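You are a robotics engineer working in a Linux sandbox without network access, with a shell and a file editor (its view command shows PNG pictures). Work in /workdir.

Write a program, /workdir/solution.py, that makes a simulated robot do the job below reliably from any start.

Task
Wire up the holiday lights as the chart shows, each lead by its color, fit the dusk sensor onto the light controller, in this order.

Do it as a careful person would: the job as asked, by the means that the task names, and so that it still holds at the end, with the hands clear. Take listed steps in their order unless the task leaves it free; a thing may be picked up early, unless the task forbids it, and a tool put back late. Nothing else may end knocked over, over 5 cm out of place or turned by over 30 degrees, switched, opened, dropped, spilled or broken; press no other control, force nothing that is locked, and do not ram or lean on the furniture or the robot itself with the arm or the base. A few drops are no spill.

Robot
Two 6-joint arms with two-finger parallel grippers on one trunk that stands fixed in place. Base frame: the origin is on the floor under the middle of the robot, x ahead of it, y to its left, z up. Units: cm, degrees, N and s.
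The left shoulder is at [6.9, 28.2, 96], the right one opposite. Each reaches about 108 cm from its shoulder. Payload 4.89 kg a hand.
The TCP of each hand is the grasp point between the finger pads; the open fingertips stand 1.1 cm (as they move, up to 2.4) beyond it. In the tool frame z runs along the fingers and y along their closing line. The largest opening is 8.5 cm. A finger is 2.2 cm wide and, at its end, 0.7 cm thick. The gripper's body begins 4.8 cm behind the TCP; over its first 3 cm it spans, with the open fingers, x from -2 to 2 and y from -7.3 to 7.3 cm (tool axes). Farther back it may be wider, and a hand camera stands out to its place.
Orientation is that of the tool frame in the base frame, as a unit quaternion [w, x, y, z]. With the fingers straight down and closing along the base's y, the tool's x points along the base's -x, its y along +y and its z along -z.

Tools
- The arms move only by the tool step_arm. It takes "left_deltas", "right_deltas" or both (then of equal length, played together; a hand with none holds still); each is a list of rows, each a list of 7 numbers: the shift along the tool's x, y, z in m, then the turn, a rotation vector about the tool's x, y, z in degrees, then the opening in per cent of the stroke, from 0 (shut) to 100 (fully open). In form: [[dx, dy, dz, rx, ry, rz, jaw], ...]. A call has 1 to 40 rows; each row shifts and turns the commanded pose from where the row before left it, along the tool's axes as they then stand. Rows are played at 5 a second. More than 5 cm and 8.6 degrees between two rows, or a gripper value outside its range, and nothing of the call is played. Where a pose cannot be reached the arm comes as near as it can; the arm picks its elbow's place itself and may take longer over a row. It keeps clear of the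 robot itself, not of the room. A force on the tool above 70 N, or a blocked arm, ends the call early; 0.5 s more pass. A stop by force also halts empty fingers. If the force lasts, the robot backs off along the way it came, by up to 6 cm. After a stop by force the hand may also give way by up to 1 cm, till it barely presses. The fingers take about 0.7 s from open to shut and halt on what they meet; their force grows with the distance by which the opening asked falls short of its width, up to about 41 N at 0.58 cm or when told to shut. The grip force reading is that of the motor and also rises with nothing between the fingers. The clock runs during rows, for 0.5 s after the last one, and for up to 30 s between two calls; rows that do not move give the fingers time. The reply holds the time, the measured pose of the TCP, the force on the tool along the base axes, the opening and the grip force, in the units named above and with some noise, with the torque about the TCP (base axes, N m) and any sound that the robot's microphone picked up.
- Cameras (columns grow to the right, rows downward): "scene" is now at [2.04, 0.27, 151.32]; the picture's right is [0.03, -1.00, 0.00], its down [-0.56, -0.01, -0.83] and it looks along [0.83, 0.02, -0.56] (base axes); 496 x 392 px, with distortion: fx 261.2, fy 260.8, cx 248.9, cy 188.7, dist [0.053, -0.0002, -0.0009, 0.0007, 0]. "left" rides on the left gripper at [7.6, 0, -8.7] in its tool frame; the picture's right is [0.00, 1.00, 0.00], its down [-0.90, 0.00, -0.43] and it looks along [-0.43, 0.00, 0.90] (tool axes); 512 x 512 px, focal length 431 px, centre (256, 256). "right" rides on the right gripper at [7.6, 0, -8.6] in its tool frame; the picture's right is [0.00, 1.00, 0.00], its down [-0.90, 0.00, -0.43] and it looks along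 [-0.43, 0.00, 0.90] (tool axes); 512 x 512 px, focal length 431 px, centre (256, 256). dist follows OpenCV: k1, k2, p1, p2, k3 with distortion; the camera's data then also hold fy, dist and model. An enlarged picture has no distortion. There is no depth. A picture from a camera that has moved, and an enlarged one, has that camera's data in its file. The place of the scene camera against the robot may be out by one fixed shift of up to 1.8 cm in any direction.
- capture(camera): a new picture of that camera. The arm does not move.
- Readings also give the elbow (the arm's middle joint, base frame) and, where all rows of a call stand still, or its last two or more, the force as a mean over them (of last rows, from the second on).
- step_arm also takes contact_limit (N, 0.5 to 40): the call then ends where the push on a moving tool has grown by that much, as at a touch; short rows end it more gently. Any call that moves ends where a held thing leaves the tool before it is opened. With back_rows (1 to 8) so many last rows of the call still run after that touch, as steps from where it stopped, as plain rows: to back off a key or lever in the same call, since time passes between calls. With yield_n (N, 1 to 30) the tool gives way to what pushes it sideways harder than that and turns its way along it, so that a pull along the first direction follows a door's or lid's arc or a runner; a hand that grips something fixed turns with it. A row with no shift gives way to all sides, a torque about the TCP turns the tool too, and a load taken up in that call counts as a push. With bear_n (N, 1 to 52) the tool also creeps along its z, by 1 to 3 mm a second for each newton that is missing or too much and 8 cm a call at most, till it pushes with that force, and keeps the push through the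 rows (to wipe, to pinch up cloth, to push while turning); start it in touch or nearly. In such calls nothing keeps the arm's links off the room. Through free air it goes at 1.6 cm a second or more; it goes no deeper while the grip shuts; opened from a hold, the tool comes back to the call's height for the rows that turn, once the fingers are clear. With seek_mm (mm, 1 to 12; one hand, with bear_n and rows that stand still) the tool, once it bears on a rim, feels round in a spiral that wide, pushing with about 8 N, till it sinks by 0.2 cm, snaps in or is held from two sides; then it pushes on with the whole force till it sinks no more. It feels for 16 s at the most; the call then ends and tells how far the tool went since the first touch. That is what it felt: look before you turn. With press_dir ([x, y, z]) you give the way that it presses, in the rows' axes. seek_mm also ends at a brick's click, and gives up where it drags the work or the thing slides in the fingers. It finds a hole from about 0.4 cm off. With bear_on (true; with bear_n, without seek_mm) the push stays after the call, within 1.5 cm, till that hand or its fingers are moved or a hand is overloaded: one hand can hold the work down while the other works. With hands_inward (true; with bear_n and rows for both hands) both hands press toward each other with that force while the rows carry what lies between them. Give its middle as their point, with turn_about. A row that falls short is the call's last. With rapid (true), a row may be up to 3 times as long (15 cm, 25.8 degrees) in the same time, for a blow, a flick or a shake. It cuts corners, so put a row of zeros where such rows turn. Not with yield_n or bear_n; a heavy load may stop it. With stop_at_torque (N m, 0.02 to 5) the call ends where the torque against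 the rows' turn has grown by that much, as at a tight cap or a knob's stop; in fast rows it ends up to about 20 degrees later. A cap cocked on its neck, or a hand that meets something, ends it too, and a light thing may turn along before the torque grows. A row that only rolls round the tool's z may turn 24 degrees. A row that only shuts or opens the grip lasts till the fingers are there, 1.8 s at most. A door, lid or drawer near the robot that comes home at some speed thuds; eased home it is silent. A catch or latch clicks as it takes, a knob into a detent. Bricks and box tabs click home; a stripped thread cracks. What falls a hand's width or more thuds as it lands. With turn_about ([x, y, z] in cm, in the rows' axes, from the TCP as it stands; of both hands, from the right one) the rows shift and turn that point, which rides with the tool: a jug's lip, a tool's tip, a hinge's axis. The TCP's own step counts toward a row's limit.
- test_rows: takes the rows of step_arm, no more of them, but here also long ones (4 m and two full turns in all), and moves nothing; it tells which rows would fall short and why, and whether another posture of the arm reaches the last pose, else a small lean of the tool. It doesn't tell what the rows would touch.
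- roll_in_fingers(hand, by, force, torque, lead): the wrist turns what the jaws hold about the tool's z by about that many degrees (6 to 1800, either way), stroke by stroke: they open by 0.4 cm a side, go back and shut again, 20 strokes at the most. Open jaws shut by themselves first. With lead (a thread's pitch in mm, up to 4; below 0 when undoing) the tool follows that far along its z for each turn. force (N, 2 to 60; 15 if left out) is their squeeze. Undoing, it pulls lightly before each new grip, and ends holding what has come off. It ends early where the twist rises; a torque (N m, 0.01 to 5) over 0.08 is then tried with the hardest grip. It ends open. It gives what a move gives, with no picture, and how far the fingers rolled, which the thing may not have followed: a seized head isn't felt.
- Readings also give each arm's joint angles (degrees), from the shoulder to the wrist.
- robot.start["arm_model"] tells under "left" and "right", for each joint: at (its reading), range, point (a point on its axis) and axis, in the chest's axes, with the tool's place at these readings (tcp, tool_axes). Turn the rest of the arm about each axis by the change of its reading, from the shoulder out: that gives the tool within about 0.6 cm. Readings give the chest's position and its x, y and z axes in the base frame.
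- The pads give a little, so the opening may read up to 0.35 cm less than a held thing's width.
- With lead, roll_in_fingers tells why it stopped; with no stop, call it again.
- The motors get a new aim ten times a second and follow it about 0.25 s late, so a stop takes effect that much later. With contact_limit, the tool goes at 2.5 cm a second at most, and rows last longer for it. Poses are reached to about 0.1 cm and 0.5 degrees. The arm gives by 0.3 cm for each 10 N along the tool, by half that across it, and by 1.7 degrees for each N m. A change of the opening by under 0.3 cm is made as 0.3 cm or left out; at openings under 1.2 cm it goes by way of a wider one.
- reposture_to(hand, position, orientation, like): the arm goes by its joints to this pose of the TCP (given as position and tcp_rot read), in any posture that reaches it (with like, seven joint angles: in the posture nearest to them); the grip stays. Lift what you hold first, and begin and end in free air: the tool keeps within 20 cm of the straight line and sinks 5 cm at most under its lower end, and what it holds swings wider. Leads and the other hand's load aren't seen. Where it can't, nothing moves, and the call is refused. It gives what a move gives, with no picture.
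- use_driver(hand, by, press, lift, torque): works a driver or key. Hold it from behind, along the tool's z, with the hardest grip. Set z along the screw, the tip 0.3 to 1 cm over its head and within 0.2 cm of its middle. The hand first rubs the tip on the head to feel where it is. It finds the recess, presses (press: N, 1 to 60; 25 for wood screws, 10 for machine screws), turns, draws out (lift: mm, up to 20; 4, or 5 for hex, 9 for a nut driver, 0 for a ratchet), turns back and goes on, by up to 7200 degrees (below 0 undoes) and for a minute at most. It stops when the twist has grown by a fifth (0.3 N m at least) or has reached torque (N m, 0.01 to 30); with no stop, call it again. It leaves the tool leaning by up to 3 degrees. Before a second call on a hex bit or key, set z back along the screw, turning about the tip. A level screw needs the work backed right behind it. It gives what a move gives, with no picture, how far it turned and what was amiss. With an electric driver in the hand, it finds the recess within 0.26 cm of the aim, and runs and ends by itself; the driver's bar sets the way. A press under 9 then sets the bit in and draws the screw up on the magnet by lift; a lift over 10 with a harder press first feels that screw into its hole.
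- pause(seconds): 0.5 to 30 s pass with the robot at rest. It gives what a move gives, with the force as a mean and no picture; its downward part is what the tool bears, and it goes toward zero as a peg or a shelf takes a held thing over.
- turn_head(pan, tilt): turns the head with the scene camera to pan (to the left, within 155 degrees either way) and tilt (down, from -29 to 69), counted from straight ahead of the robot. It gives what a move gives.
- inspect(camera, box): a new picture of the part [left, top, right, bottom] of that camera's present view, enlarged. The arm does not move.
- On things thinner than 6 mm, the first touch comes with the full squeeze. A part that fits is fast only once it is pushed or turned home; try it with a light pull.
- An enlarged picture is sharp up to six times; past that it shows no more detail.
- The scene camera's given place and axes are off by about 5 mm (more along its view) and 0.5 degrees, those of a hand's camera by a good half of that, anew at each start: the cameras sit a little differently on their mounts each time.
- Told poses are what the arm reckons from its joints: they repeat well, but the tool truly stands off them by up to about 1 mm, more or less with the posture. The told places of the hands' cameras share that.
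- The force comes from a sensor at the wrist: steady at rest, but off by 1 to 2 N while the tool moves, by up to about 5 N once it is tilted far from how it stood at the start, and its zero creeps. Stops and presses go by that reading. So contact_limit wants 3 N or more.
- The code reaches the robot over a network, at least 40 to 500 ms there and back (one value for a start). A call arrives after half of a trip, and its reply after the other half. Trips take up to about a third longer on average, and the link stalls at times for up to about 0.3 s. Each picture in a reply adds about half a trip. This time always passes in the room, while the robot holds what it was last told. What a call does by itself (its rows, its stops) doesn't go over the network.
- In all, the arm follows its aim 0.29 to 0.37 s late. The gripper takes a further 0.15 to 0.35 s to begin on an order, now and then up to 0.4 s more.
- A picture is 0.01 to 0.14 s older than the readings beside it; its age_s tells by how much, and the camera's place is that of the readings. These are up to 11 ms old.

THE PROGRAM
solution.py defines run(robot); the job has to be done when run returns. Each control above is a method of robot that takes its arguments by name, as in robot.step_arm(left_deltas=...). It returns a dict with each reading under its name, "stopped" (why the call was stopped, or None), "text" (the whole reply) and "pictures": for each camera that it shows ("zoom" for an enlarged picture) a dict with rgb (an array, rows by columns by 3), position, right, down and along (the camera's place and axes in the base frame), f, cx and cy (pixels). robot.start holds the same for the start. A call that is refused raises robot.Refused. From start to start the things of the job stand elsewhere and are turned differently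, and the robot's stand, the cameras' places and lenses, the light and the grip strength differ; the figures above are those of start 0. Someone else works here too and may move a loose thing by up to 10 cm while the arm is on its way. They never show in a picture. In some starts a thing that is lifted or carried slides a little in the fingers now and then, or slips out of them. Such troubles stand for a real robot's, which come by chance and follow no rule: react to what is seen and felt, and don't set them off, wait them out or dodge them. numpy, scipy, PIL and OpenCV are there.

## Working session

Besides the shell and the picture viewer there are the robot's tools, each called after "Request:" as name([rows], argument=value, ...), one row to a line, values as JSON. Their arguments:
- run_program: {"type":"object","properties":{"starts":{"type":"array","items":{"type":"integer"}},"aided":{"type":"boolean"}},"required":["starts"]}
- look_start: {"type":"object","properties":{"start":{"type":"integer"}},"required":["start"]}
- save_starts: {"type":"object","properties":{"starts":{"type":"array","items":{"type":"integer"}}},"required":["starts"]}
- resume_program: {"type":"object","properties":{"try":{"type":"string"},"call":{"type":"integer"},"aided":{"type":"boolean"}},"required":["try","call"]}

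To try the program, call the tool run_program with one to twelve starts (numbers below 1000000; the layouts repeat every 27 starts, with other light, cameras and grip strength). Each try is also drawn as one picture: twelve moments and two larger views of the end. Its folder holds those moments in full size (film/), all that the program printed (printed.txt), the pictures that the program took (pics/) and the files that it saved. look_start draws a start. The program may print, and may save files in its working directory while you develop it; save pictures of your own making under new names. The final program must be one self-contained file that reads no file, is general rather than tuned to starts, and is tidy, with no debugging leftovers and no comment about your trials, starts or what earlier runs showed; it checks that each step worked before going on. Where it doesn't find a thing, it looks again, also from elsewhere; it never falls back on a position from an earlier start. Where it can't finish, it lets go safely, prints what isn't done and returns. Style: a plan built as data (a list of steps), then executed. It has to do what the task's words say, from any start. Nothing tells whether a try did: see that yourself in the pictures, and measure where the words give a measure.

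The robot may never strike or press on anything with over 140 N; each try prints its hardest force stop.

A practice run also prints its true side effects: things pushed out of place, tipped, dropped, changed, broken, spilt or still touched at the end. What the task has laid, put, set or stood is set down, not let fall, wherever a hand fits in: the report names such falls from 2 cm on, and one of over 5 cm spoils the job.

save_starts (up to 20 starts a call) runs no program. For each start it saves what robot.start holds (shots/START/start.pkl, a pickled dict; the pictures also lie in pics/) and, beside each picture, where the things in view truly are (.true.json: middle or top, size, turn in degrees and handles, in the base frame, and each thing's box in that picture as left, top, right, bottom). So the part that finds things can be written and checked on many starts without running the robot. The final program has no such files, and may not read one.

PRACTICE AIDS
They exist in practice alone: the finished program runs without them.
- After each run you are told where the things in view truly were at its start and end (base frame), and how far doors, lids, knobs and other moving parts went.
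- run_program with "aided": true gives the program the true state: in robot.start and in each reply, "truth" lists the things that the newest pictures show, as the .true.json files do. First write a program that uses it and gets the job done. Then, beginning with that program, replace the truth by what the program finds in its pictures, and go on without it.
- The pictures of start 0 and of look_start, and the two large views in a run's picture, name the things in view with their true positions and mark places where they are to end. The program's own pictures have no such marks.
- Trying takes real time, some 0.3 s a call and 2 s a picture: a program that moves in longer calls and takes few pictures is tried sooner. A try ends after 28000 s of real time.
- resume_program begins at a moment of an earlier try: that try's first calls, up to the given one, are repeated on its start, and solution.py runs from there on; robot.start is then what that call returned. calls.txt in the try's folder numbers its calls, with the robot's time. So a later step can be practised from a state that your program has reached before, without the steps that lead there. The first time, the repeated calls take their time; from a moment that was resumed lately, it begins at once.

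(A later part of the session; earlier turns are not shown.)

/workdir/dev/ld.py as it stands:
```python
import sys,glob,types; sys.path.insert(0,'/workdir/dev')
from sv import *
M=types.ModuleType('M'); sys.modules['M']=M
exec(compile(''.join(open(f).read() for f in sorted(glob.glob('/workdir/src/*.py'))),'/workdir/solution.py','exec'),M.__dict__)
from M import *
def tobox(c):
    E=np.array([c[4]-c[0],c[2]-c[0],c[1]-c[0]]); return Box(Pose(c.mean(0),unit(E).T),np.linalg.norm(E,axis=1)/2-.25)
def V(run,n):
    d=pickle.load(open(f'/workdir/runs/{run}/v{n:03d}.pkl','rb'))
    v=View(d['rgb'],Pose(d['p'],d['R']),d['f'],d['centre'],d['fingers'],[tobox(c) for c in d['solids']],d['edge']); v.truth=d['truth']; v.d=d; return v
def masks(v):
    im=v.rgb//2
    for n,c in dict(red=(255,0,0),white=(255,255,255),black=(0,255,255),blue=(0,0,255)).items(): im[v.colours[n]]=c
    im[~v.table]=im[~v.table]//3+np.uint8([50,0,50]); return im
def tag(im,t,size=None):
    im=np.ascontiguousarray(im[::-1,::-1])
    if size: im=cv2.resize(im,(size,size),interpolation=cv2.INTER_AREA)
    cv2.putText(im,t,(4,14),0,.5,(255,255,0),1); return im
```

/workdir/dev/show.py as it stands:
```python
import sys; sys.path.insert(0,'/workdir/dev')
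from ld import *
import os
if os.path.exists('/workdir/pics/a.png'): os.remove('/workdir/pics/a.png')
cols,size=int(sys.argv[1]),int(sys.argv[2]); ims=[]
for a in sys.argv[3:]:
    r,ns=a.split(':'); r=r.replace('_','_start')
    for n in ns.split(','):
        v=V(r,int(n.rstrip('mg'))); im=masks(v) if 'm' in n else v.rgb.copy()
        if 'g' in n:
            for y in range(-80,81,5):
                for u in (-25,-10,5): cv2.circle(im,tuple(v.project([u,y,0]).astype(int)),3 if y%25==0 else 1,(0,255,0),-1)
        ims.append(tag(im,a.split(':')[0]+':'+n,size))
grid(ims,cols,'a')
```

```bash
cd /workdir; cat > dev/lg.sh <<'E'
#!/bin/bash
# lg.sh RUN_START from to [width]
awk -F'[][]' -v a=$2 -v b=$3 '$2>=a && $2<=b' /workdir/runs/${1/_/_start}/log.txt | grep -v PRINT | sed 's/  */ /g; s/stopped in row//; s/(right hand): //; s/(left hand): //; s/blue sensor //' | cut -c1-${4:-150}
E
chmod +x dev/lg.sh; dev/lg.sh 036_1150 660 712 230; echo; dev/lg.sh 036_1144 735 785 | grep -v " \. "
```

```text
[660] . r 4 [ -9. -34.22 7.26] hd0 tilt15 F [0.5 0.1 0.5] w 2.87 
[660] STEP fit the dusk sensor cpu21
[663] . r 8 [ -1.58 -42.12 29.15] hd-0 tilt8 F [ 0.4 -0.1 0. ] w 2.87 
[665] . r 4 [ -1.58 -42.09 29.15] hd-0 tilt8 F [ 0.3 -0.4 0.3] w 8.52 
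[665] look 60 right
[667] . r 6 [-21.49 -42.04 29.17] hd-0 tilt8 F [0.8 0.3 0.3] w 8.52 
[667] look 61 right
[667] found [-11.69 -41.5 1.4 ] hd180 up-1 mis0.01
[669] . r 2 [-18.56 -44.03 29.14] hd0 tilt8 F [ 0.3 -0.1 0.6] w 8.52 
[669] look 62 right
[669] take [-11.69 -41.5 1.4 ] hd180 up-1 mis0.01
[672] . r 4 [-18.56 -44.02 29.14] hd0 tilt8 F [0.2 0. 0.4] w 4.61 
[674] . r 8 [ -6.21 -41.41 8.3 ] hd0 tilt42 F [ 0.5 -3. -2.4] w 4.61 
[674] look 63 right
[674] found [-11.95 -41.51 1.4 ] hd180 up-1 mis0.06
[678] . r 3 [ -9.62 -41.46 4.68] hd0 tilt42 F [ 0.7 -2.7 -2.1] w 4.61 
[681] . r 12 [-11.06 -41.54 3.1 ] hd0 tilt42 F [ 0.7 -2.6 -2. ] w 4.61 
[684] . r 4 [-11.06 -41.55 3.1 ] hd-0 tilt42 F [ 0.6 -2.8 -1.7] w 3.37 
[687] . r 3 [ -7.1 -41.56 7.51] hd-0 tilt42 F [ 0.5 -2.8 -2.5] w 3.37 
[687] took right hold [-0.47 0. 1.86] goal [-11.4 -50. 1.7] 0
[692] . r 13 [-13.07 -49.93 7.01] hd-0 tilt48 F [0.9 2.6 2.5] w 3.37 STOP  13 the force on the tool changed by as much as was asked; the commanded pose now lies on the row's line, as far along as the tool got
[694] SETBACK the right arm was stopped on its way
[694] let_go
[698] . r 13 [-11.06 -41.56 7.52] hd-0 tilt42 F [ 0.5 -3.3 -2.5] w 3.37 STOP  13 the force on the tool changed by as much as was asked; the commanded pose now lies on the row's line, as far along as the tool got
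[700] SETBACK the right arm was stopped on its way
[705] . r 25 [-11.06 -41.55 3.1 ] hd-0 tilt42 F [ 0.8 -2.8 -1.4] w 3.37 STOP  21 the force on the tool changed by as much as was asked; the commanded pose now lies on the row's line, as far along as the tool got
[708] . r 4 [-11.07 -41.55 3.1 ] hd-0 tilt42 F [ 0.6 -2.8 -1.9] w 4.64 
[711] . r 9 [ -6.43 -41.52 8.3 ] hd-0 tilt42 F [ 0.5 -2.9 -2.5] w 4.64 
[711] STEP fit the dusk sensor cpu23

[758] look 81 right
[758] found [-11.53 -47.96 1.7 ] hd20 up0 mis0.01
[760] look 82 right
[760] take [-11.53 -47.96 1.7 ] hd20 up0 mis0.01
[764] look 83 right
[764] found [-11.57 -47.93 1.7 ] hd-162 up0 mis0.10
[770] look 84 right
[770] found [-11.55 -47.93 1.7 ] hd19 up0 mis0.01
[776] look 85 right
[776] found [-11.57 -47.94 1.7 ] hd-162 up0 mis0.10
[782] look 86 right
[782] found [-11.55 -47.92 1.7 ] hd19 up0 mis0.01
[782] SETBACK the is seen elsewhere each time
[782] let_go
[782] STEP fit the dusk sensor cpu32
```

```bash
cd /workdir; python dev/show.py 5 300 036_1150:61,63 036_1144:62,83,84 036_1134:58 036_1136:65 036_1148:66,70,75
```

```text
(no output)
```

View /workdir/pics/a.png

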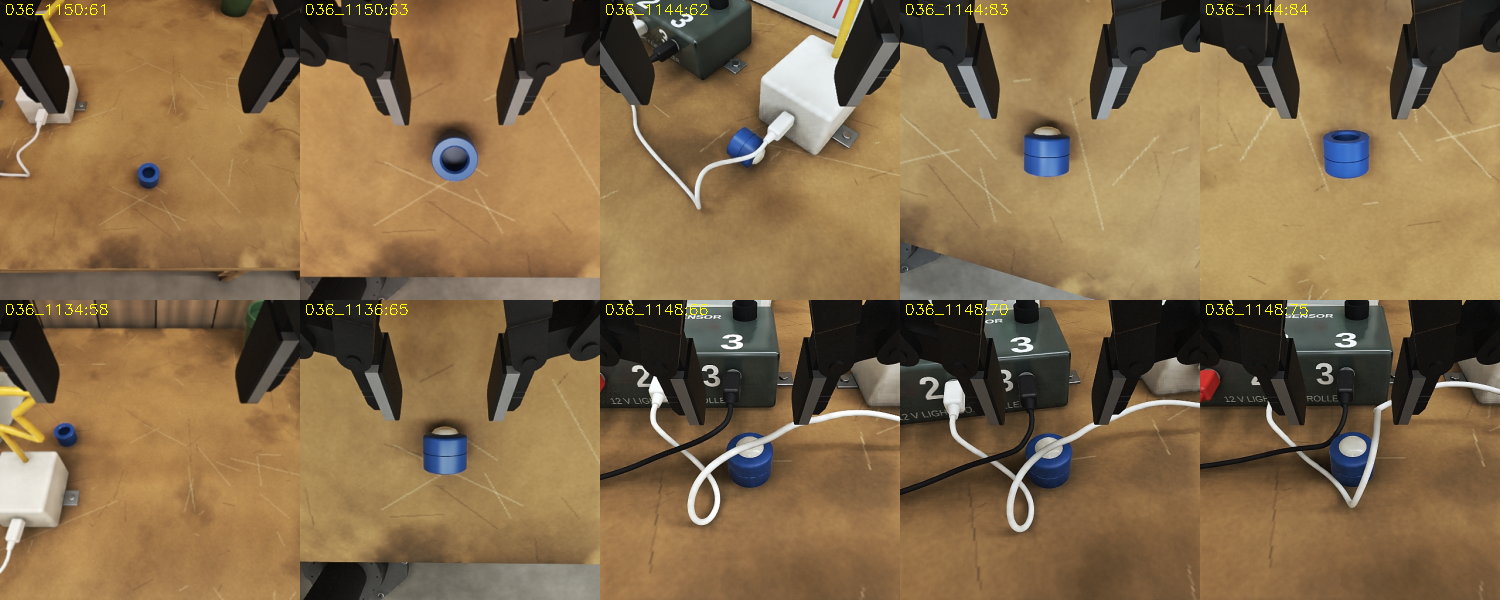

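```bash
cd /workdir; dev/lg.sh 036_1151 793 1025 | grep "found\|took\|look\|SETB" | sed 's/^\[[0-9]*\] //; s/ right//; s/ left//;s/look /v/;s/found //' | tr '\n' ' ' | sed 's/took/\ntook/g'; echo; dev/lg.sh 036_1151 1760 1800 | grep "found\|took\|look\|SETB" | sed 's/^\[[0-9]*\] //; s/ right//; s/ left//;s/look /v/;s/found //' | tr '\n' ' '; python dev/show.py 6 250 036_1151:66,67,69,70,72,73,75,76,141,142 036_1148:75m
```

```text
SETBACK the slipped out of the fingers v62 v63 v64 [-12.06 -10.78 1.4 ] hd180 up-1 mis0.02 v65 v66 [-12.12 -10.8 1.4 ] hd180 up-1 mis0.01 
took hold [0.07 0. 1.57] goal [-11.4 -46. 1.4] 150 v67 [-11.34 -45.93 1.4 ] hd180 up-1 mis0.02 v68 v69 [-11.41 -45.97 1.4 ] hd180 up-1 mis0.01 
took hold [0.08 0. 1.52] goal [-12.9 -54. 1.4] 150 v70 [-12.79 -53.98 1.4 ] hd180 up-1 mis0.02 v71 v72 [-12.83 -54. 1.4 ] hd180 up-1 mis0.01 
took hold [ 0.11 -0. 1.53] goal [-11.4 -46. 1.4] 150 v73 [-11.32 -45.93 1.4 ] hd180 up-1 mis0.02 v74 v75 [-11.35 -45.98 1.4 ] hd180 up-1 mis0.01 
took hold [0.1 0. 1.48] goal [-12.9 -54. 1.4] 150 v76 [-12.94 -53.89 1.4 ] hd180 up-1 mis0.02 v77 v78 [-12.97 -53.93 1.4 ] hd180 up-1 mis0.01 
took hold [ 0.01 -0. 1.49] goal [-11.4 -46. 1.4] 150 v79 [-11.39 -45.96 1.4 ] hd180 up-1 mis0.02 SETBACK no grasp suits the blue sensor v80 [-11.38 -45.94 1.4 ] hd180 up-1 mis0.01 v81 
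v139 [-14.48 -53.93 1.7 ] hd-115 up0 mis0.13 v140 [-13.68 -54.03 1.4 ] hd180 up-1 mis0.03 v141 [-14.57 -53.9 1.7 ] hd-117 up0 mis0.13 v142 [-13.67 -54. 1.4 ] hd180 up-1 mis0.04 SETBACK the is seen elsewhere each time v143 [-13.54 -53.86 1.4 ] hd180 up-1 mis0.02 v144 v145 [-14.53 -53.92 1.7 ] hd-116 up0 mis0.12 
```

View /workdir/pics/a.png

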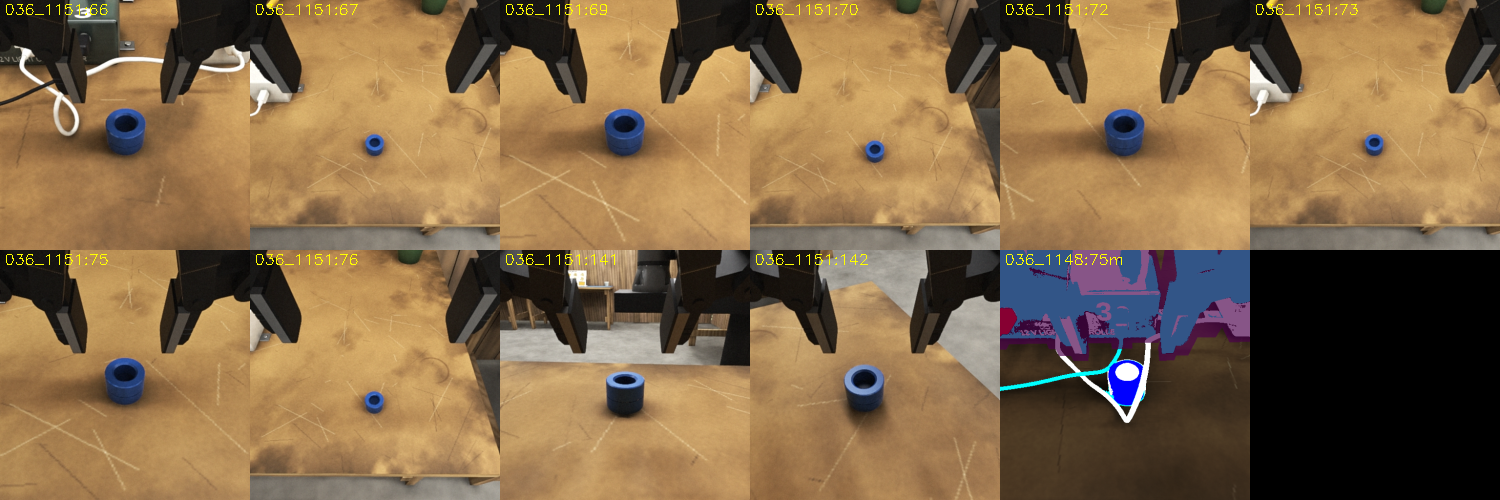

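```bash
cd /workdir; wc -l src/*; cat src/a_base.py src/b_vision.py
```

```text
  232 src/a_base.py
  308 src/b_vision.py
  236 src/c_things.py
  131 src/d_arm.py
  325 src/e_cell.py
  361 src/f_job.py
 1593 total
"""Wire the holiday lights as the chart shows, then fit the dusk sensor.

Each hand camera is first calibrated on the controller's sockets. From then on all places are in
the bench frame: the origin lies on the table under the middle socket, x points into the sockets,
y to the left and z up. Units are cm, degrees and N.
"""
import itertools
from collections.abc import Callable
from contextlib import suppress
from dataclasses import dataclass, field, replace
from functools import cached_property

import cv2
import numpy as np
from scipy.optimize import least_squares
from scipy.spatial import cKDTree
from scipy.spatial.transform import Rotation
from scipy.special import expit

X, Y, Z = np.eye(3)

# The hand, in the tool frame.
STROKE = 8.5
CAMERA_PLACE = np.array([7.6, 0.0, -8.7])
CAMERA_AXIS = np.array([-0.43, 0.0, 0.903])

# The arm: where the left one's first two axes meet, and its lengths from there to the TCP.
SHOULDER = np.array([6.0, 42.0, 96.0])
ARM_LENGTH, ARM_OFFSET, WRIST_LENGTH, HAND_LENGTH = 81.5, 13.3, 10.0, 24.2
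WRIST_RADIUS = 5.4
ROLL_LIMIT = 170.0
STIFFNESS = 40.0

# Ways of working: the distance for hovering, the x of the lane for carrying leads, and forces.
HOVER, LANE = 7.0, -11.0
TOUCH, CARRY_GUARD, TEST_PULL, FIRM_PUSH = 4.0, 7.0, 2.0, 52.0
CALIBRATION_VIEWS = [(34, 0, 30, 0), (22, 12, 15, 0), (20, -15, 45, 0), (22, -40, 22, 0), (26, -5, 25, -25)]

# How far from the middle socket things are looked for, along x and y, and how far along y they are put.
TABLE_DEPTH, TABLE_WIDTH, WORK_WIDTH = 45.0, 73.0, 66.0

# The controller.
SOCKET_HEIGHT = 3.8
OUTPUTS = np.array([[0.0, y, SOCKET_HEIGHT] for y in (6.0, 0.0, -6.0)])
POST_SEAT = np.array([7.0, -7.0, 7.2])
POST_LENGTH = 1.2

# The leads. A plug's frame lies in the middle of its body, with x along the pin.
LEAD_COLOURS = ("red", "white", "black")
LEAD_LENGTH, LEAD_SPAN = 40.0, 30.0  # the second is what it spans with slack to spare
CABLE_WIDTH = 0.4
PLUG_HALF = np.array([1.4, 0.7, 0.7])
PIN_LENGTH = 1.0

# The dusk sensor. Its frame lies in the middle of its blue body, with z through the dome.
SENSOR_RADIUS = 1.7
SENSOR_HALF = 1.4
SENSOR_SEAT, SENSOR_TOP = POST_SEAT + SENSOR_HALF * Z, POST_SEAT + 2 * SENSOR_HALF * Z
UPRIGHT, LYING, UPSIDE_DOWN = range(3)

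# The lights, by the colour that they and their pictures on the chart have.
LIGHTS = {"tree": "green", "star": "yellow", "cane": "red"}
HUES = {"green": (-0.85, -0.53), "yellow": (0.15, -0.99), "red": (1.0, 0.0)}

# Their wire figures, as upright slabs: half the width, the foot and the top of each.
ORNAMENTS = {"tree": [(1.0, 7, 9), (6.5, 8.5, 28)], "cane": [(3.0, 7, 10), (7.0, 10, 28)],
             "star": [(0.8, 7, 12), (4.4, 11.2, 13), (4.0, 13, 16.5), (7.0, 16.5, 26)]}

# The chart, from the middle of its sheet: the rows' heights, and the columns of drawn plugs and of lights.
CHART_HALF = np.array([0.5, 21.0, 14.85])
CHART_HEIGHT, CHART_LEAN = 13.55, 29.5
CHART_ROWS = (5.75, -1.85, -9.45)
CHART_PLUGS, CHART_ICONS = -9.5, -15.0


class Setback(Exception):
    """An attempt came to nothing; its step may be tried afresh."""


class Awkward(Setback):
    """A setback that may come from the way a thing lies."""


# ---------------------------------------------------------------------------------------- geometry

def unit(v):
    return v / np.linalg.norm(v, axis=-1, keepdims=True)


def turn(axis, degrees=1.0):
    return Rotation.from_rotvec(np.radians(degrees) * np.asarray(axis, float)).as_matrix()


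def bearing(v):
    return np.degrees(np.arctan2(v[1], v[0]))


def elevation(v):
    return np.degrees(np.arcsin(unit(v)[2]))


def attitude(heading=0.0, pitch=0.0, lean=0.0):
    """Tool axes: fingers down, pitched forward, leant to the left, then turned to a heading."""
    return turn(Z, heading) @ turn(X, lean) @ turn(Y, -pitch) @ np.diag([-1.0, 1.0, -1.0])


def corners(half):
    return np.array(list(itertools.product((-1, 1), repeat=3))) * half


def ring(radius, level, count=16):
    angles = np.linspace(0, 2 * np.pi, count, endpoint=False)
    return np.column_stack([radius * np.cos(angles), radius * np.sin(angles), np.full(count, level)])


def turned(*profile):
    """Points on a body of revolution about z, given by radii and their levels."""
    return np.vstack([ring(radius, level) for radius, level in profile])


def lattice(xs, ys, zs):
    """Points at all combinations of the coordinates, one of which is a single value."""
    return np.stack(np.meshgrid(xs, ys, zs, indexing="ij"), -1).squeeze().astype(float)


@dataclass
class Pose:
    p: np.ndarray = field(default_factory=lambda: np.zeros(3))
    R: np.ndarray = field(default_factory=lambda: np.eye(3))

    def __post_init__(self):
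        self.p = np.asarray(self.p, float)

    def __matmul__(self, other):
        return Pose(self.place(other.p), self.R @ other.R)

    def place(self, points):
        return np.asarray(points) @ self.R.T + self.p

    def local(self, points):
        return (np.asarray(points) - self.p) @ self.R

    def inverse(self):
        return Pose(-self.R.T @ self.p, self.R.T)

    def twist(self):
        return Rotation.from_matrix(self.R).as_rotvec(degrees=True)

    def shifted(self, by):
        return Pose(self.p + by, self.R)

    def backed(self, distance):
        return self.shifted(-distance * self.R[:, 2])

    def is_near(self, other, distance, degrees):
        change = self.inverse() @ other
        return np.linalg.norm(change.p) < distance and np.linalg.norm(change.twist()) < degrees

    def way_to(self, other, stride, swing=8.0):
        """Evenly spaced poses that lead to another pose, that one included."""
        shift = other.p - self.p
        twist = (self.inverse() @ other).twist()
        count = int(max(np.linalg.norm(shift) / stride, np.linalg.norm(twist) / swing)) + 1
        return [Pose(self.p + shift * k / count, self.R @ turn(twist, k / count)) for k in range(1, count + 1)]


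@dataclass
class Box:
    pose: Pose
    half: np.ndarray

    @classmethod
    def between(cls, low, high):
        return cls(Pose(np.add(low, high) / 2), np.subtract(high, low) / 2)

    @property
    def top(self):
        return self.pose.p[2] + self.half[2]

    def shifted(self, by):
        return Box(self.pose.shifted(by), self.half)

    def corners(self, margin=0.0):
        return self.pose.place(corners(np.add(self.half, margin)))

    def may_hide(self, point, eye):
        """False where a point and an eye lie before the same face."""
        a, b = self.pose.local([point, eye])
        return not ((a * b > 0) & (np.minimum(np.abs(a), np.abs(b)) > self.half)).any()

    def distance(self, points):
        beyond = np.abs(self.pose.local(points)) - self.half
        return np.linalg.norm(np.maximum(beyond, 0), axis=-1) + np.minimum(beyond.max(-1), 0)


UNDER_TABLE = Box.between((-200, -200, -9), (200, 200, -0.45))
CONTROLLER = Box.between((0, -10, 0), (10, 10, 6))
POST_SHOULDER = Box.between(POST_SEAT - (1.1, 1.1, 1.2), POST_SEAT + (1.1, 1.1, 0))
CONTROLLER_FITTINGS = (Box.between((3.8, -12.4, 0), (6.2, 12.4, 0.5)), Box(Pose(POST_SEAT), np.array([0.8, 0.8, POST_LENGTH])))
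LIGHT_BASE = Box.between((0, -4, 0), (9, 4, 7))
LIGHT_FLANGE = Box.between((3.3, -6.4, 0), (5.7, 6.4, 0.5))


def ornament(light):
    return [Box.between((6.45, -half, low), (7.55, half, high)) for half, low, high in ORNAMENTS[light]]


def looking_at(point, distance, axes):
    """The tool pose that has a point in the middle of the hand camera's picture."""
    return Pose(point - axes @ (CAMERA_PLACE + distance * CAMERA_AXIS), axes)


def fingertip(opening):
    """How far the fingertips stand beyond the TCP: they swing on links."""
    return 1.1 + 0.925 * (np.sqrt(5.715 ** 2 - (opening / 2 - 0.5) ** 2) - 4.31)


def hand_spheres(opening):
    """The hand as spheres (x, y, z, radius) in the tool frame."""
    y, tip = opening / 2, fingertip(opening)
    quarter = [(0.8, y + 0.35, tip - 0.33, 0.35), (0.45, y + 0.7, tip - 1.3, 0.7), (0.45, y + 0.7, tip - 2.3, 0.7),
               (0.45, y + 0.7, tip - 3.3, 0.7), (0.9, y + 0.8, -2.3, 1.0), (0.55, y + 2.7, -3.1, 0.85),
               (0.55, y / 2 + 4.4, -5.3, 0.9), (0.55, 6.1, -7.5, 0.85), (0, 2.3, -4.2, 1.9), (0, 1.8, -6.3, 1.95),
               (0, 2.6, -8.3, 1.95), (0, 2.0, -10.5, 1.9), (2.2, 1.0, -11.3, 1.5)]
    mirrored = [(a * x, b * y, z, r) for x, y, z, r in quarter for a in (-1, 1) for b in (-1, 1)]
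    barrel = [(0, 0, z, 3.9) for z in np.arange(-13.5, -28, -2.25)]
    connector = [(-4.6, y, z, 0.9) for y in (-0.8, 0.8) for z in (-8.9, -10.9)]
    camera = [(8.1, 0, -9.8, 1.95), (5.3, 0, -11.2, 0.9)]
    return np.array(mirrored + barrel + connector + camera)



# ------------------------------------------------------------------------------------------ vision

def disc(size):
    size = int(size) // 2 * 2 + 1
    return cv2.getStructuringElement(cv2.MORPH_ELLIPSE, (size, size))


def grown(mask, size):
    return cv2.dilate(mask.astype(np.uint8), disc(size)) > 0


def opened(mask, size):
    return cv2.morphologyEx(mask.astype(np.uint8), cv2.MORPH_OPEN, disc(size)) > 0


def closed(mask, size):
    return ~opened(~mask, size)


def filled(mask):
    """A mask without specks, each of its patches grown to its convex hull."""
    mask = opened(mask, 3).astype(np.uint8)
    for outline in cv2.findContours(mask, cv2.RETR_EXTERNAL, cv2.CHAIN_APPROX_SIMPLE)[0]:
        cv2.fillConvexPoly(mask, cv2.convexHull(outline), 1)
    return mask > 0


def lookup(image, pixels):
    """An image's values at pixels; zero outside the picture."""
    places = pixels.astype(np.float32).reshape(len(pixels), -1, 2)
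    values = cv2.remap(image.astype(np.float32), places, None, cv2.INTER_LINEAR)
    return values.reshape(pixels.shape[:-1] + image.shape[2:])


def outside(pixels, points):
    """How far pixels lie outside the convex hull of points; below zero within it."""
    hull = points[cv2.convexHull(points.astype(np.float32), returnPoints=False).ravel()]
    normals = unit(np.roll(hull, -1, 0) - hull)[:, ::-1] * (1, -1)
    return (pixels @ normals.T - (hull * normals).sum(1)).max(1)


def tints(rgb):
    """Redness, blueness and lightness of each pixel, as logarithms."""
    r, g, b = np.moveaxis(np.log(cv2.GaussianBlur(rgb.astype(np.float32), (0, 0), 0.7) + 4), -1, 0)
    return np.dstack([r - g, b - g, g])


@dataclass
class View:
    """A picture with its camera's pose, what blocks the sight, and the table's near edge."""
    rgb: np.ndarray
    pose: Pose
    f: float
    centre: np.ndarray
    fingers: tuple = ()
    solids: tuple = ()
    edge: float = -TABLE_DEPTH

    def project(self, points):
        local = self.pose.local(points)
        return self.centre + self.f * local[..., :2] / np.maximum(local[..., 2:], 0.5)

    def rays(self, pixels):
        flat = (np.asarray(pixels, float) - self.centre) / self.f
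        return unit(np.concatenate([flat, np.ones_like(flat[..., :1])], -1)) @ self.pose.R.T

    def on_plane(self, pixels, normal, level):
        rays = self.rays(pixels)
        return self.pose.p + rays * ((level - self.pose.p @ normal) / (rays @ normal))[..., None]

    def scale(self, points):
        """Pixels to the centimetre at points."""
        return self.f / np.maximum(self.pose.local(points)[..., 2], 0.5)

    @cached_property
    def table_scale(self):
        return min(self.scale(self.on_plane(self.centre, Z, 0)), 31)

    def sample(self, image, points):
        return lookup(image, self.project(points))

    def cover(self, shapes):
        """The pixels that convex shapes, given by their corners, take up."""
        mask = np.zeros(self.rgb.shape[:2], np.uint8)
        for points in shapes:
            if self.pose.local(points)[:, 2].max() > 0.5:
                cv2.fillConvexPoly(mask, cv2.convexHull(self.project(points).round().astype(np.int32)), 1)
        return mask > 0

    @cached_property
    def ground(self):
        """For each pixel, the point that it shows at the height of a cable on the table."""
        return self.on_plane(np.dstack(np.indices(self.rgb.shape[:2])[::-1]), Z, CABLE_WIDTH / 2)

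    def unhidden(self, point=None):
        """The pixels without fingers and solids; given a point, only the solids before it count."""
        solids = [box.corners(0.25) for box in self.solids if point is None or box.may_hide(point, self.pose.p)]
        return ~self.cover((*self.fingers, *solids))

    @cached_property
    def table(self):
        """The pixels that show the table top or what lies loose on it."""
        x, y, _ = np.moveaxis(self.ground, -1, 0)
        return self.unhidden() & (self.edge < x) & (x < TABLE_DEPTH) & (np.abs(y) < TABLE_WIDTH)

    @cached_property
    def contrasts(self):
        """Redness, blueness and lightness against the wood of the table."""
        values = tints(self.rgb)
        warm = self.table & (values[..., 0] - values[..., 1] > 0.4)
        return np.moveaxis(values - np.median(values[warm] if warm.any() else values[0], 0), -1, 0)

    @cached_property
    def colours(self):
        """A mask for each colour."""
        red, blue, light = self.contrasts
        wood = (np.abs(red) < 0.2) & (np.abs(blue) < 0.17)
        around = [cv2.GaussianBlur((wood * v).astype(np.float32), (0, 0), 14) for v in (light, 1)]
        light = light - around[0] / (around[1] + 0.003)
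        masks = {"red": red > 0.5, "blue": (blue > 0.75) & (red < -0.45),
                 "green": (red < -0.55) & (blue < 0.25), "yellow": (blue < -0.22) & (red < 0.05)}
        plain = ~(masks["red"] | masks["blue"] | masks["green"])
        masks["white"] = plain & (blue > 0.25) & (red < 0.0) & (light > -0.2)
        masks["black"] = plain & (blue - 0.35 * light > 0.4) & (red < 0.1) & (light <= -0.2)
        masks["wood"] = wood
        return masks

    @cached_property
    def sensor(self):
        """The pixels of the sensor, whose dome and dark rim might pass for leads."""
        return grown(filled(self.colours["blue"]), 13)

    @cached_property
    def top(self):
        """The table's wood, with the leads that lie on it taken in."""
        return self.table & closed(opened(self.colours["wood"], 3), 2.6 * self.table_scale)

    def leads(self, colours):
        """The pixels of leads of these colours on the table, without specks."""
        mask = np.zeros_like(self.table)
        for colour in colours:
            _, labels = cv2.connectedComponents((self.colours[colour] & self.top & ~self.sensor).astype(np.uint8))
            areas = np.bincount(labels.ravel(), self.scale(self.ground).ravel() ** -2.0)
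            mask |= (labels > 0) & (areas[labels] > 1.2)
        return mask

    def room(self, points, colours):
        """How far the table is bare round points, where only leads of these colours count."""
        bare = np.pad((self.top & ~self.leads(colours))[1:-1, 1:-1], 1).astype(np.uint8)
        return self.sample(cv2.distanceTransform(bare, cv2.DIST_L2, 5), points) / self.scale(points)


def find_holes(view):
    """Small dark spots with a light rim all round: the pixel and the width in pixels of each."""
    blue = cv2.GaussianBlur(view.rgb[..., 2].astype(np.float32), (0, 0), 0.6)
    light = cv2.morphologyEx(blue, cv2.MORPH_CLOSE, disc(21))
    holes = []
    for share in (0.55, 0.7):
        dark = (blue < share * light).astype(np.uint8)
        count, labels, stats, _ = cv2.connectedComponentsWithStats(dark, connectivity=4)
        for k in range(1, count):
            left, top, width, height, area = stats[k]
            if not (6 <= area <= 350 and area > 0.4 * width * height and max(width, height) < 3 * min(width, height)):
                continue
            if min(left, top) < 4 or left + width + 4 > blue.shape[1] or top + height + 4 > blue.shape[0]:
                continue
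            window = np.s_[top - 4:top + height + 4, left - 4:left + width + 4]
            spot, wider = (grown(labels[window] == k, size) for size in (3, 5))
            rim = blue[window][wider & ~spot]
            level = np.median(rim)
            if level < 70 or rim.min() < 0.5 * level or blue[window][spot].min() > 0.55 * level:
                continue
            weight = np.clip(0.85 * level - blue[window], 0, None) * spot
            rows, columns = np.mgrid[window]
            pixel = np.array([(weight * columns).sum(), (weight * rows).sum()]) / weight.sum()
            if all(np.linalg.norm(pixel - other) > 3 for other, _ in holes):
                holes.append((pixel, max(width, height)))
    return holes


def find_outputs(view):
    """The controller's three sockets: their pixels, from the left, and their middle in space."""
    grey = view.rgb.mean(2)
    best = None
    for trio in itertools.combinations(find_holes(view), 3):
        pixels = np.array(sorted((pixel for pixel, _ in trio), key=lambda pixel: -pixel[0]))
        a, b, c = view.rays(pixels)
        ka, kc = np.linalg.lstsq(np.column_stack([a, c]), 2 * b, rcond=None)[0]
        along = unit(ka * a - kc * c)
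        distance = np.linalg.norm(OUTPUTS[0] - OUTPUTS[2]) / np.linalg.norm(ka * a - kc * c)
        bend = distance * np.linalg.norm((ka * a + kc * c) / 2 - b)
        if bend > 0.1 or abs(along[2]) > 0.1 or along[1] < 0.8:
            continue
        middle = view.pose.p + distance * b
        widths = np.array([width for _, width in trio]) / view.scale(middle)
        rims, beside = (view.sample(grey, middle + np.outer(OUTPUTS[:, 1] - off, along)) for off in (0.52, 1.6))
        if 0.35 < widths.min() and widths.max() < 1.05 and (beside < 0.7 * rims).all():
            if best is None or bend + abs(along[2]) < best[0]:
                best = bend + abs(along[2]), pixels, middle
    return best and best[1:]


def fit_calibration(sightings):
    """The camera's seat on the hand and the bench's pose, from several sightings of the outputs."""
    def unpack(v):
        return Pose(v[:3], turn(v[3:6])), Pose(v[6:9], turn(Z, v[9]))

    def misfit(v):
        mount, bench = unpack(v)
        errors = [replace(view, pose=view.pose @ mount).project(bench.place(OUTPUTS)) - pixels
                  for view, pixels, _ in sightings]
        return np.concatenate([np.ravel(errors), v[:6]])

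    fit = least_squares(misfit, np.r_[np.zeros(6), sightings[-1][2] - OUTPUTS[1], 0.0], loss="soft_l1")
    if np.abs(fit.fun[:-6]).max() > 2.5:
        raise Setback("the sightings of the controller disagree")
    return unpack(fit.x)


def find_lights(view):
    """The socket of each light in view, told apart by the colour of the stem above it."""
    found = {}
    for pixel, width in find_holes(view):
        socket = view.on_plane(pixel, X, 0)
        if abs(socket[2] - SOCKET_HEIGHT) > 0.7 or not 0.3 < width / view.scale(socket) < 1.1:
            continue
        face = view.sample(view.rgb.min(2), socket + ring(2.2, 0)[:, ::-1])
        stem = lattice(6.5, socket[1] + np.arange(-3.2, 3.2, 0.1), np.arange(7, 9, 0.1))
        shares = {name: view.sample(view.colours[colour], stem).mean() for name, colour in LIGHTS.items()}
        name = max(shares, key=shares.get)
        if face.min() > 90 and shares[name] > 0.03:
            found[name] = socket
    return found


def is_empty(view, socket):
    """Whether a socket's hole shows."""
    return any(np.linalg.norm(view.on_plane(pixel, X, 0) - socket) < 0.4 for pixel, _ in find_holes(view))


def other_leads(colour):
    return [other for other in LEAD_COLOURS if other != colour]


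def lead_points(views, colours):
    """Points of the table on which leads of these colours lie."""
    points = np.vstack([view.ground[view.leads(colours)] for view in views])
    return points[points[:, 0] < 8]


def gap_between(points, others):
    return cKDTree(others).query(points)[0].min(initial=np.inf)


def find_edge(view):
    """The x of the table's near edge."""
    xs = np.arange(-5, -45, -0.2)
    wood = view.sample(view.colours["wood"], lattice(xs, view.pose.p[1] + np.arange(-12, 12, 0.2), 0)).mean(1)
    return xs[np.argmax(np.append(wood[:-1], 0) < 0.2)]


def find_chart(view):
    """The chart's pose: its origin is the middle of the sheet, with z up the sheet and x into it."""
    _, blue, light = view.contrasts
    paper = filled((blue > 0.28) & (light > 0.05) & view.unhidden())
    outlines, _ = cv2.findContours(paper.astype(np.uint8), cv2.RETR_EXTERNAL, cv2.CHAIN_APPROX_NONE)
    outline = max(outlines, key=cv2.contourArea, default=None)
    if outline is None or cv2.contourArea(outline) < 15000:
        return None
    outline = outline[:, 0]
    outline = outline[(np.abs(outline - view.centre) < view.centre - 2).all(1)]

    def pose(v):
        return Pose([v[0], v[1], CHART_HEIGHT], turn(Z, v[2]) @ turn(Y, CHART_LEAN))

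    def errors(v):
        return outside(outline, view.project(pose(v).place(corners(CHART_HALF * (0, 1, 1)))))

    middle = view.on_plane(outline.mean(0), Z, CHART_HEIGHT)
    rough = least_squares(errors, [middle[0], middle[1], 0.0], loss="soft_l1")
    fine = least_squares(errors, rough.x, loss="cauchy")
    return pose(fine.x) if np.percentile(np.abs(fine.fun), 60) < 2 else None


def read_chart(view, chart):
    """For each output, the lead's colour and the light that its row shows; None if that is unclear."""
    values, visible = tints(view.rgb), view.unhidden()

    def patch(image, y, z, width, height):
        points = lattice(0, y + np.linspace(-width, width, 30) / 2, z + np.linspace(-height, height, 30) / 2)
        return view.sample(image, chart.place(points.reshape(-1, 3)))

    leads, icons = [], []
    for z in CHART_ROWS:
        paper = np.median(patch(values, CHART_PLUGS, z, 5.0, 5.0), 0)
        red, _, light = np.median(patch(values, CHART_PLUGS, z, 1.4, 0.8), 0) - paper
        leads.append("red" if red > 0.4 else "black" if light < -0.5 else "white")
        icon, weights = (patch(image, CHART_ICONS, z, 6.0, 6.5) for image in (values, visible))
        icons.append(weights @ (icon - paper)[:, :2] / len(weights))

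    def likeness(lights):
        return sum(icon @ HUES[LIGHTS[light]] for icon, light in zip(icons, lights))

    *_, second, best = sorted(itertools.permutations(LIGHTS), key=likeness)
    clear = len(set(leads)) == len(leads) and likeness(best) - likeness(second) > 0.06
    return list(zip(leads, best)) if clear else None
```

```bash
cd /workdir; cat src/c_things.py
```

```text
# ------------------------------------------------------------------------------------ loose things

@dataclass
class Fit:
    """How a part goes home.

    Pushed inward with the probe's force, it goes deeper than the entry only where it has found its way in.
    It feels for that at the offsets (along the closing line and across it), and round each in a spiral.
    """
    inward: np.ndarray
    length: float
    probe: float
    entry: float
    offsets: list
    spiral: float = 0.0


@dataclass
class Thing:
    """Something loose that rests at a level: on the table or on top of a box."""
    colour: str
    pose: Pose
    level: float = 0.0
    misfit: float = 0.0
    triangulated: bool = False

    def __str__(self):
        return f"{self.colour} {type(self).__name__.lower()}"

    @classmethod
    def find(cls, view, colour, supports=()):
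        """All things of this kind and colour in a picture."""
        mask = cls.silhouette(view, colour)
        depth = cv2.distanceTransform(mask.astype(np.uint8), cv2.DIST_L2, 5) / view.scale(view.ground)
        _, _, stats, middles = cv2.connectedComponentsWithStats((depth > 0.48).astype(np.uint8))

        def fitted(pixel, level, rest, headings):
            place = view.on_plane(pixel, Z, level + rest.p[2])
            guesses = [cls(colour, Pose(place, turn(Z, heading) @ rest.R), level) for heading in headings]
            return cls.match(view, mask, guesses[0].telling(view) | view.colours["wood"], guesses)

        found = []
        for pixel in middles[1:][np.argsort(-stats[1:, cv2.CC_STAT_AREA])][:6]:
            under = [box.top for box in supports if box.distance(view.on_plane(pixel, Z, box.top + 1.4)) < 1.6]
            usual, *others = (fitted(pixel, level, *rest) for level in [0.0] + under for rest in cls.rests)
            found.append(min([usual, *others], key=lambda thing: thing.misfit + 0.06 * (thing is not usual)))
        return distinct(thing for thing in found if thing.misfit < cls.worst_misfit)

    @classmethod
    def match(cls, view, mask, known, guesses):
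        """Shift and turn the best guesses till their outline fits a mask, and give the one that fits best."""
        scale = view.scale(guesses[0].pose.p)
        span = np.arange(-3.4, 3.41, 0.1)
        offsets = lattice(span, span, 0)[..., :2]
        pixels = view.project(guesses[0].pose.p) + scale * offsets[np.linalg.norm(offsets, axis=-1) < span[-1]]
        seen, weight = (lookup(image, pixels) for image in (mask, known))
        swing = 30 if len(guesses) > 1 else 0  # a single guess stands for a round outline

        def moved(thing, v):
            return replace(thing, pose=Pose(thing.pose.p + (v[0], v[1], 0), turn(Z, swing * v[2]) @ thing.pose.R))

        def cover(thing, part, swell):
            return expit((swell - outside(pixels, view.project(thing.pose.place(part))) / scale) / 0.04)

        def differences(thing, swell):
            drawing = np.zeros(len(pixels))
            for value, part in thing.parts(view):
                drawing += (value - drawing) * cover(thing, part, swell)
            return weight * (drawing - seen)

        def errors(v, thing):
            return np.append(differences(moved(thing, v), 0.15 * np.tanh(v[3] / 0.15)), [v[2], 20 * v[3]])

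        guesses = sorted(guesses, key=lambda guess: np.square(differences(guess, 0)).sum())[:4]
        fits = [least_squares(errors, np.zeros(4), args=(guess,), ftol=1e-3, max_nfev=25) for guess in guesses]
        fit, guess = min(zip(fits, guesses), key=lambda pair: pair[0].cost)
        best = moved(guess, fit.x)
        area, near = (np.max([cover(best, part, swell) for _, part in best.parts(view)], 0) for swell in (0, 0.45))
        return replace(best, misfit=(near @ fit.fun[:-2] ** 2 + 0.5 * (1 - weight) @ area + 1) / (area.sum() + 1))

    def is_held_at(self, opening):
        return abs(opening - self.width) < min(0.2, 0.6 * self.width)

    def restings(self, spot, heading, rest=0):
        """Poses in which it can be laid on a spot of the table, those nearest to a heading first."""
        pose, _ = self.rests[rest]
        return [Pose(spot + pose.p, turn(Z, heading + spin) @ pose.R) for spin in sorted(range(-150, 181, 30), key=abs)]

    def along(self, places, pitches):
        """Approaches (offset, heading, pitch) with the fingers on either side of its x axis."""
        axis = self.pose.R[:, 0]
        return [(place * axis, bearing(ahead), pitch + elevation(ahead))
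                for place, ahead, pitch in itertools.product(places, (axis, -axis), pitches)]

    def grasps(self, firm):
        """Tool poses that take it by its sides, the handiest first; if asked, only those firm enough to push with."""
        tips = corners([1.1, self.width / 2, 0]) + fingertip(self.width) * Z
        for offset, *angles in self.approaches() + ([] if firm else self.makeshifts()):
            grasp = Pose(self.pose.p + offset, attitude(*angles)).backed(self.depth)
            lacking = self.level + 0.1 - grasp.place(tips)[:, 2].min()
            yield grasp.backed(max(lacking, 0) / -grasp.R[2, 2])


class Plug(Thing):
    width, opening, depth, lift = 2 * PLUG_HALF[1], 2.9, 1.8, 4.4
    clear_misfit, worst_misfit, doubt = 0.13, 0.3, 2.5
    fit = Fit(X, PIN_LENGTH, probe=20.0, entry=0.33,
              offsets=[(0, 0.06), (0, 0.3), (0, -0.18), (0, 0.55), (0.25, 0.1), (-0.25, 0.1), (0, 0.8), (0, -0.42)])
    rests = [(Pose(PLUG_HALF[2] * Z), range(0, 360, 30))]
    body = np.vstack([corners(PLUG_HALF - 0.13 * (1 - axis)) for axis in (X, Y, Z)])
    boot = turned((0.52, -1.4), (0.33, -2.4))[:, ::-1]
    cable = turned((0.2, -2.4), (0.2, -4.5))[:, ::-1]
    pin = turned((0.27, 1.4), (0.27, 2.4))[:, ::-1]

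    @staticmethod
    def telling(view):
        """The pixels that tell whether it is there."""
        return view.table & (view.ground[..., 0] < 16) & ~view.sensor

    @classmethod
    def silhouette(cls, view, colour):
        """Its colour, with the glints in it."""
        own = view.colours[colour] & cls.telling(view)
        return own | closed(own, 1.4 * view.table_scale) & view.colours["white"]

    def triangulate(self, sightings):
        """Its pose in space, from eyes and the level plugs that it looks like from there."""
        rays = [unit(seen.pose.p - eye) for eye, seen in sightings]
        across = [np.eye(3) - np.outer(ray, ray) for ray in rays]
        place = np.linalg.solve(sum(across), sum(side @ eye for side, (eye, _) in zip(across, sightings)))
        axes = np.array([seen.pose.R[:, 0] for _, seen in sightings])
        axis = np.linalg.svd(unit(np.cross(rays, axes)))[2][-1]
        axis = axis * np.sign(axis @ axes.sum(0))
        return replace(self, pose=Pose(place, turn(Z, bearing(axis)) @ turn(Y, -elevation(axis))), triangulated=True)

    def is_caught(self, view):
        """Whether another lead lies over it, or beside it where the fingers go."""
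        back = lattice(np.arange(-3.0, 1.4, 0.1), 0, 0.3)
        sides = lattice(np.arange(-1.0, 0.9, 0.1), (-1.5, -1.1, 1.1, 1.5), -0.3).reshape(-1, 3)
        return view.sample(view.leads(other_leads(self.colour)), self.pose.place(np.vstack([back, sides]))).sum() > 2.5

    def parts(self, _view):
        return [(1.0, self.body), (1.0, self.boot), (1.0, self.cable), (0.4, self.pin)]

    def approaches(self):
        return self.along([-0.3], (15, 24, 32, 5, -10, -25))

    def makeshifts(self):
        return self.along([-1.2, 1.2], (15, 0, 30, -15, -30, 40, -40))


class Cable(Thing):
    """A short stretch of a lead, with x along it. The pads sink in by half its width."""
    width, opening, depth, lift = CABLE_WIDTH / 2, 2.0, 2.2, 1.5
    rests = [(Pose(CABLE_WIDTH / 2 * Z), [0])]

    @classmethod
    def find(cls, view, colour, supports=()):
        """The stretches that are straight and have room for a finger on either side."""
        points = lead_points([view], [colour])
        found = []
        for near in cKDTree(points).query_ball_point(points[::10], 2.0):
            if len(near) > 20:
                spreads, axes = np.linalg.eigh(np.cov(points[near].T))
                pose = Pose(points[near].mean(0), turn(Z, (bearing(axes[:, 2]) + 45) % 180 - 45))
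                found.append(cls(colour, pose, misfit=spreads[1] / spreads[2]))
        sides = np.array([stretch.pose.place([1.4 * Y, -1.4 * Y]) for stretch in found])
        rooms = view.room(sides, LEAD_COLOURS).min(1) if found else []
        return [stretch for stretch, room in zip(found, rooms) if stretch.misfit < 0.05 and room > 0.7]

    def approaches(self):
        return self.along([0.0], (15, 0, 30, -15, 40))

    def makeshifts(self):
        return []


class Sensor(Thing):
    width, opening, depth, lift = 2 * SENSOR_RADIUS, 4.6, 1.3, 4.4
    clear_misfit, worst_misfit, doubt = 0.08, 0.5, 15.0
    fit = Fit(-Z, POST_LENGTH, probe=10.0, entry=0.65, offsets=[(0, 0), (0, 0.4), (0, -0.4)], spiral=0.7)
    rests = [(Pose(SENSOR_HALF * Z), [0]), (Pose(SENSOR_RADIUS * Z, turn(Y, 90)), range(0, 360, 30)),
             (Pose(SENSOR_HALF * Z, turn(Y, 180)), [0])]
    body = turned((1.5, -SENSOR_HALF), (SENSOR_RADIUS, -1.2), (SENSOR_RADIUS, 1.15), (1.45, SENSOR_HALF))
    dome = turned((1.05, SENSOR_HALF), (0.85, 1.65), (0.4, 1.8))

    @staticmethod
    def silhouette(view, colour):
        """One on the blue body and two on the dome."""
        red, blue, light = view.contrasts
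        pale = (blue > 0.55) & (red < -0.2) & grown(filled(view.colours[colour]), 2.5 * view.table_scale)
        core = filled(view.colours[colour] | opened(pale, 5))
        body = filled(core | grown(core, 3) & (blue > 0.4))
        dome = opened(~pale & (core & (light > -1.0) | view.colours["white"] & grown(core, 21) & view.table), 5)
        return np.maximum(body, 2 * dome) * (view.ground[..., 0] < TABLE_DEPTH)

    @property
    def on_post(self):
        return np.linalg.norm(self.pose.p - SENSOR_SEAT) < 1.5

    def telling(self, view):
        return view.unhidden(self.pose.p)

    def parts(self, view):
        """What is drawn of it, from the back to the front."""
        parts = [(1.0, self.body), (2.0, self.dome)]
        return parts if self.pose.local(view.pose.p)[2] > SENSOR_HALF else parts[::-1]

    def ways(self, rise, pitches, leans=(0,), skews=(0,), step=10):
        """Approaches so far above its middle: from all round if it stands, along its axis if it lies."""
        axis = self.pose.R[:, 2]
        if abs(axis[2]) < 0.5:
            return [(min(rise, 0.6) * Z, bearing(ahead) + skew, pitch)
                    for skew, pitch, ahead in itertools.product(skews, pitches, (axis, -axis))]
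        ways = itertools.product([rise * Z], range(-180, 180, step), pitches, leans)
        return sorted(ways, key=lambda way: abs(way[1]) / 6 + abs(way[2] - 15))

    def approaches(self):
        return self.ways(0.2, (15, 25, 5, 33, -15, -25))

    def makeshifts(self):
        steep = [sign * pitch for pitch in range(20, 47, 2) for sign in (1, -1)]
        return self.ways(0.7, range(-42, 43, 7)) + self.ways(1.3, steep, (0, 6, -6), (0, 20, -20), step=3)


def nearest(things, place):
    return min(things, key=lambda thing: np.linalg.norm(thing.pose.p - place))


def distinct(things):
    """The clearest sighting of each thing, the clearest first."""
    things = sorted(things, key=lambda thing: thing.misfit)
    return [thing for k, thing in enumerate(things)
            if all(np.linalg.norm(thing.pose.p - other.pose.p) > 1.3 for other in things[:k])]
```

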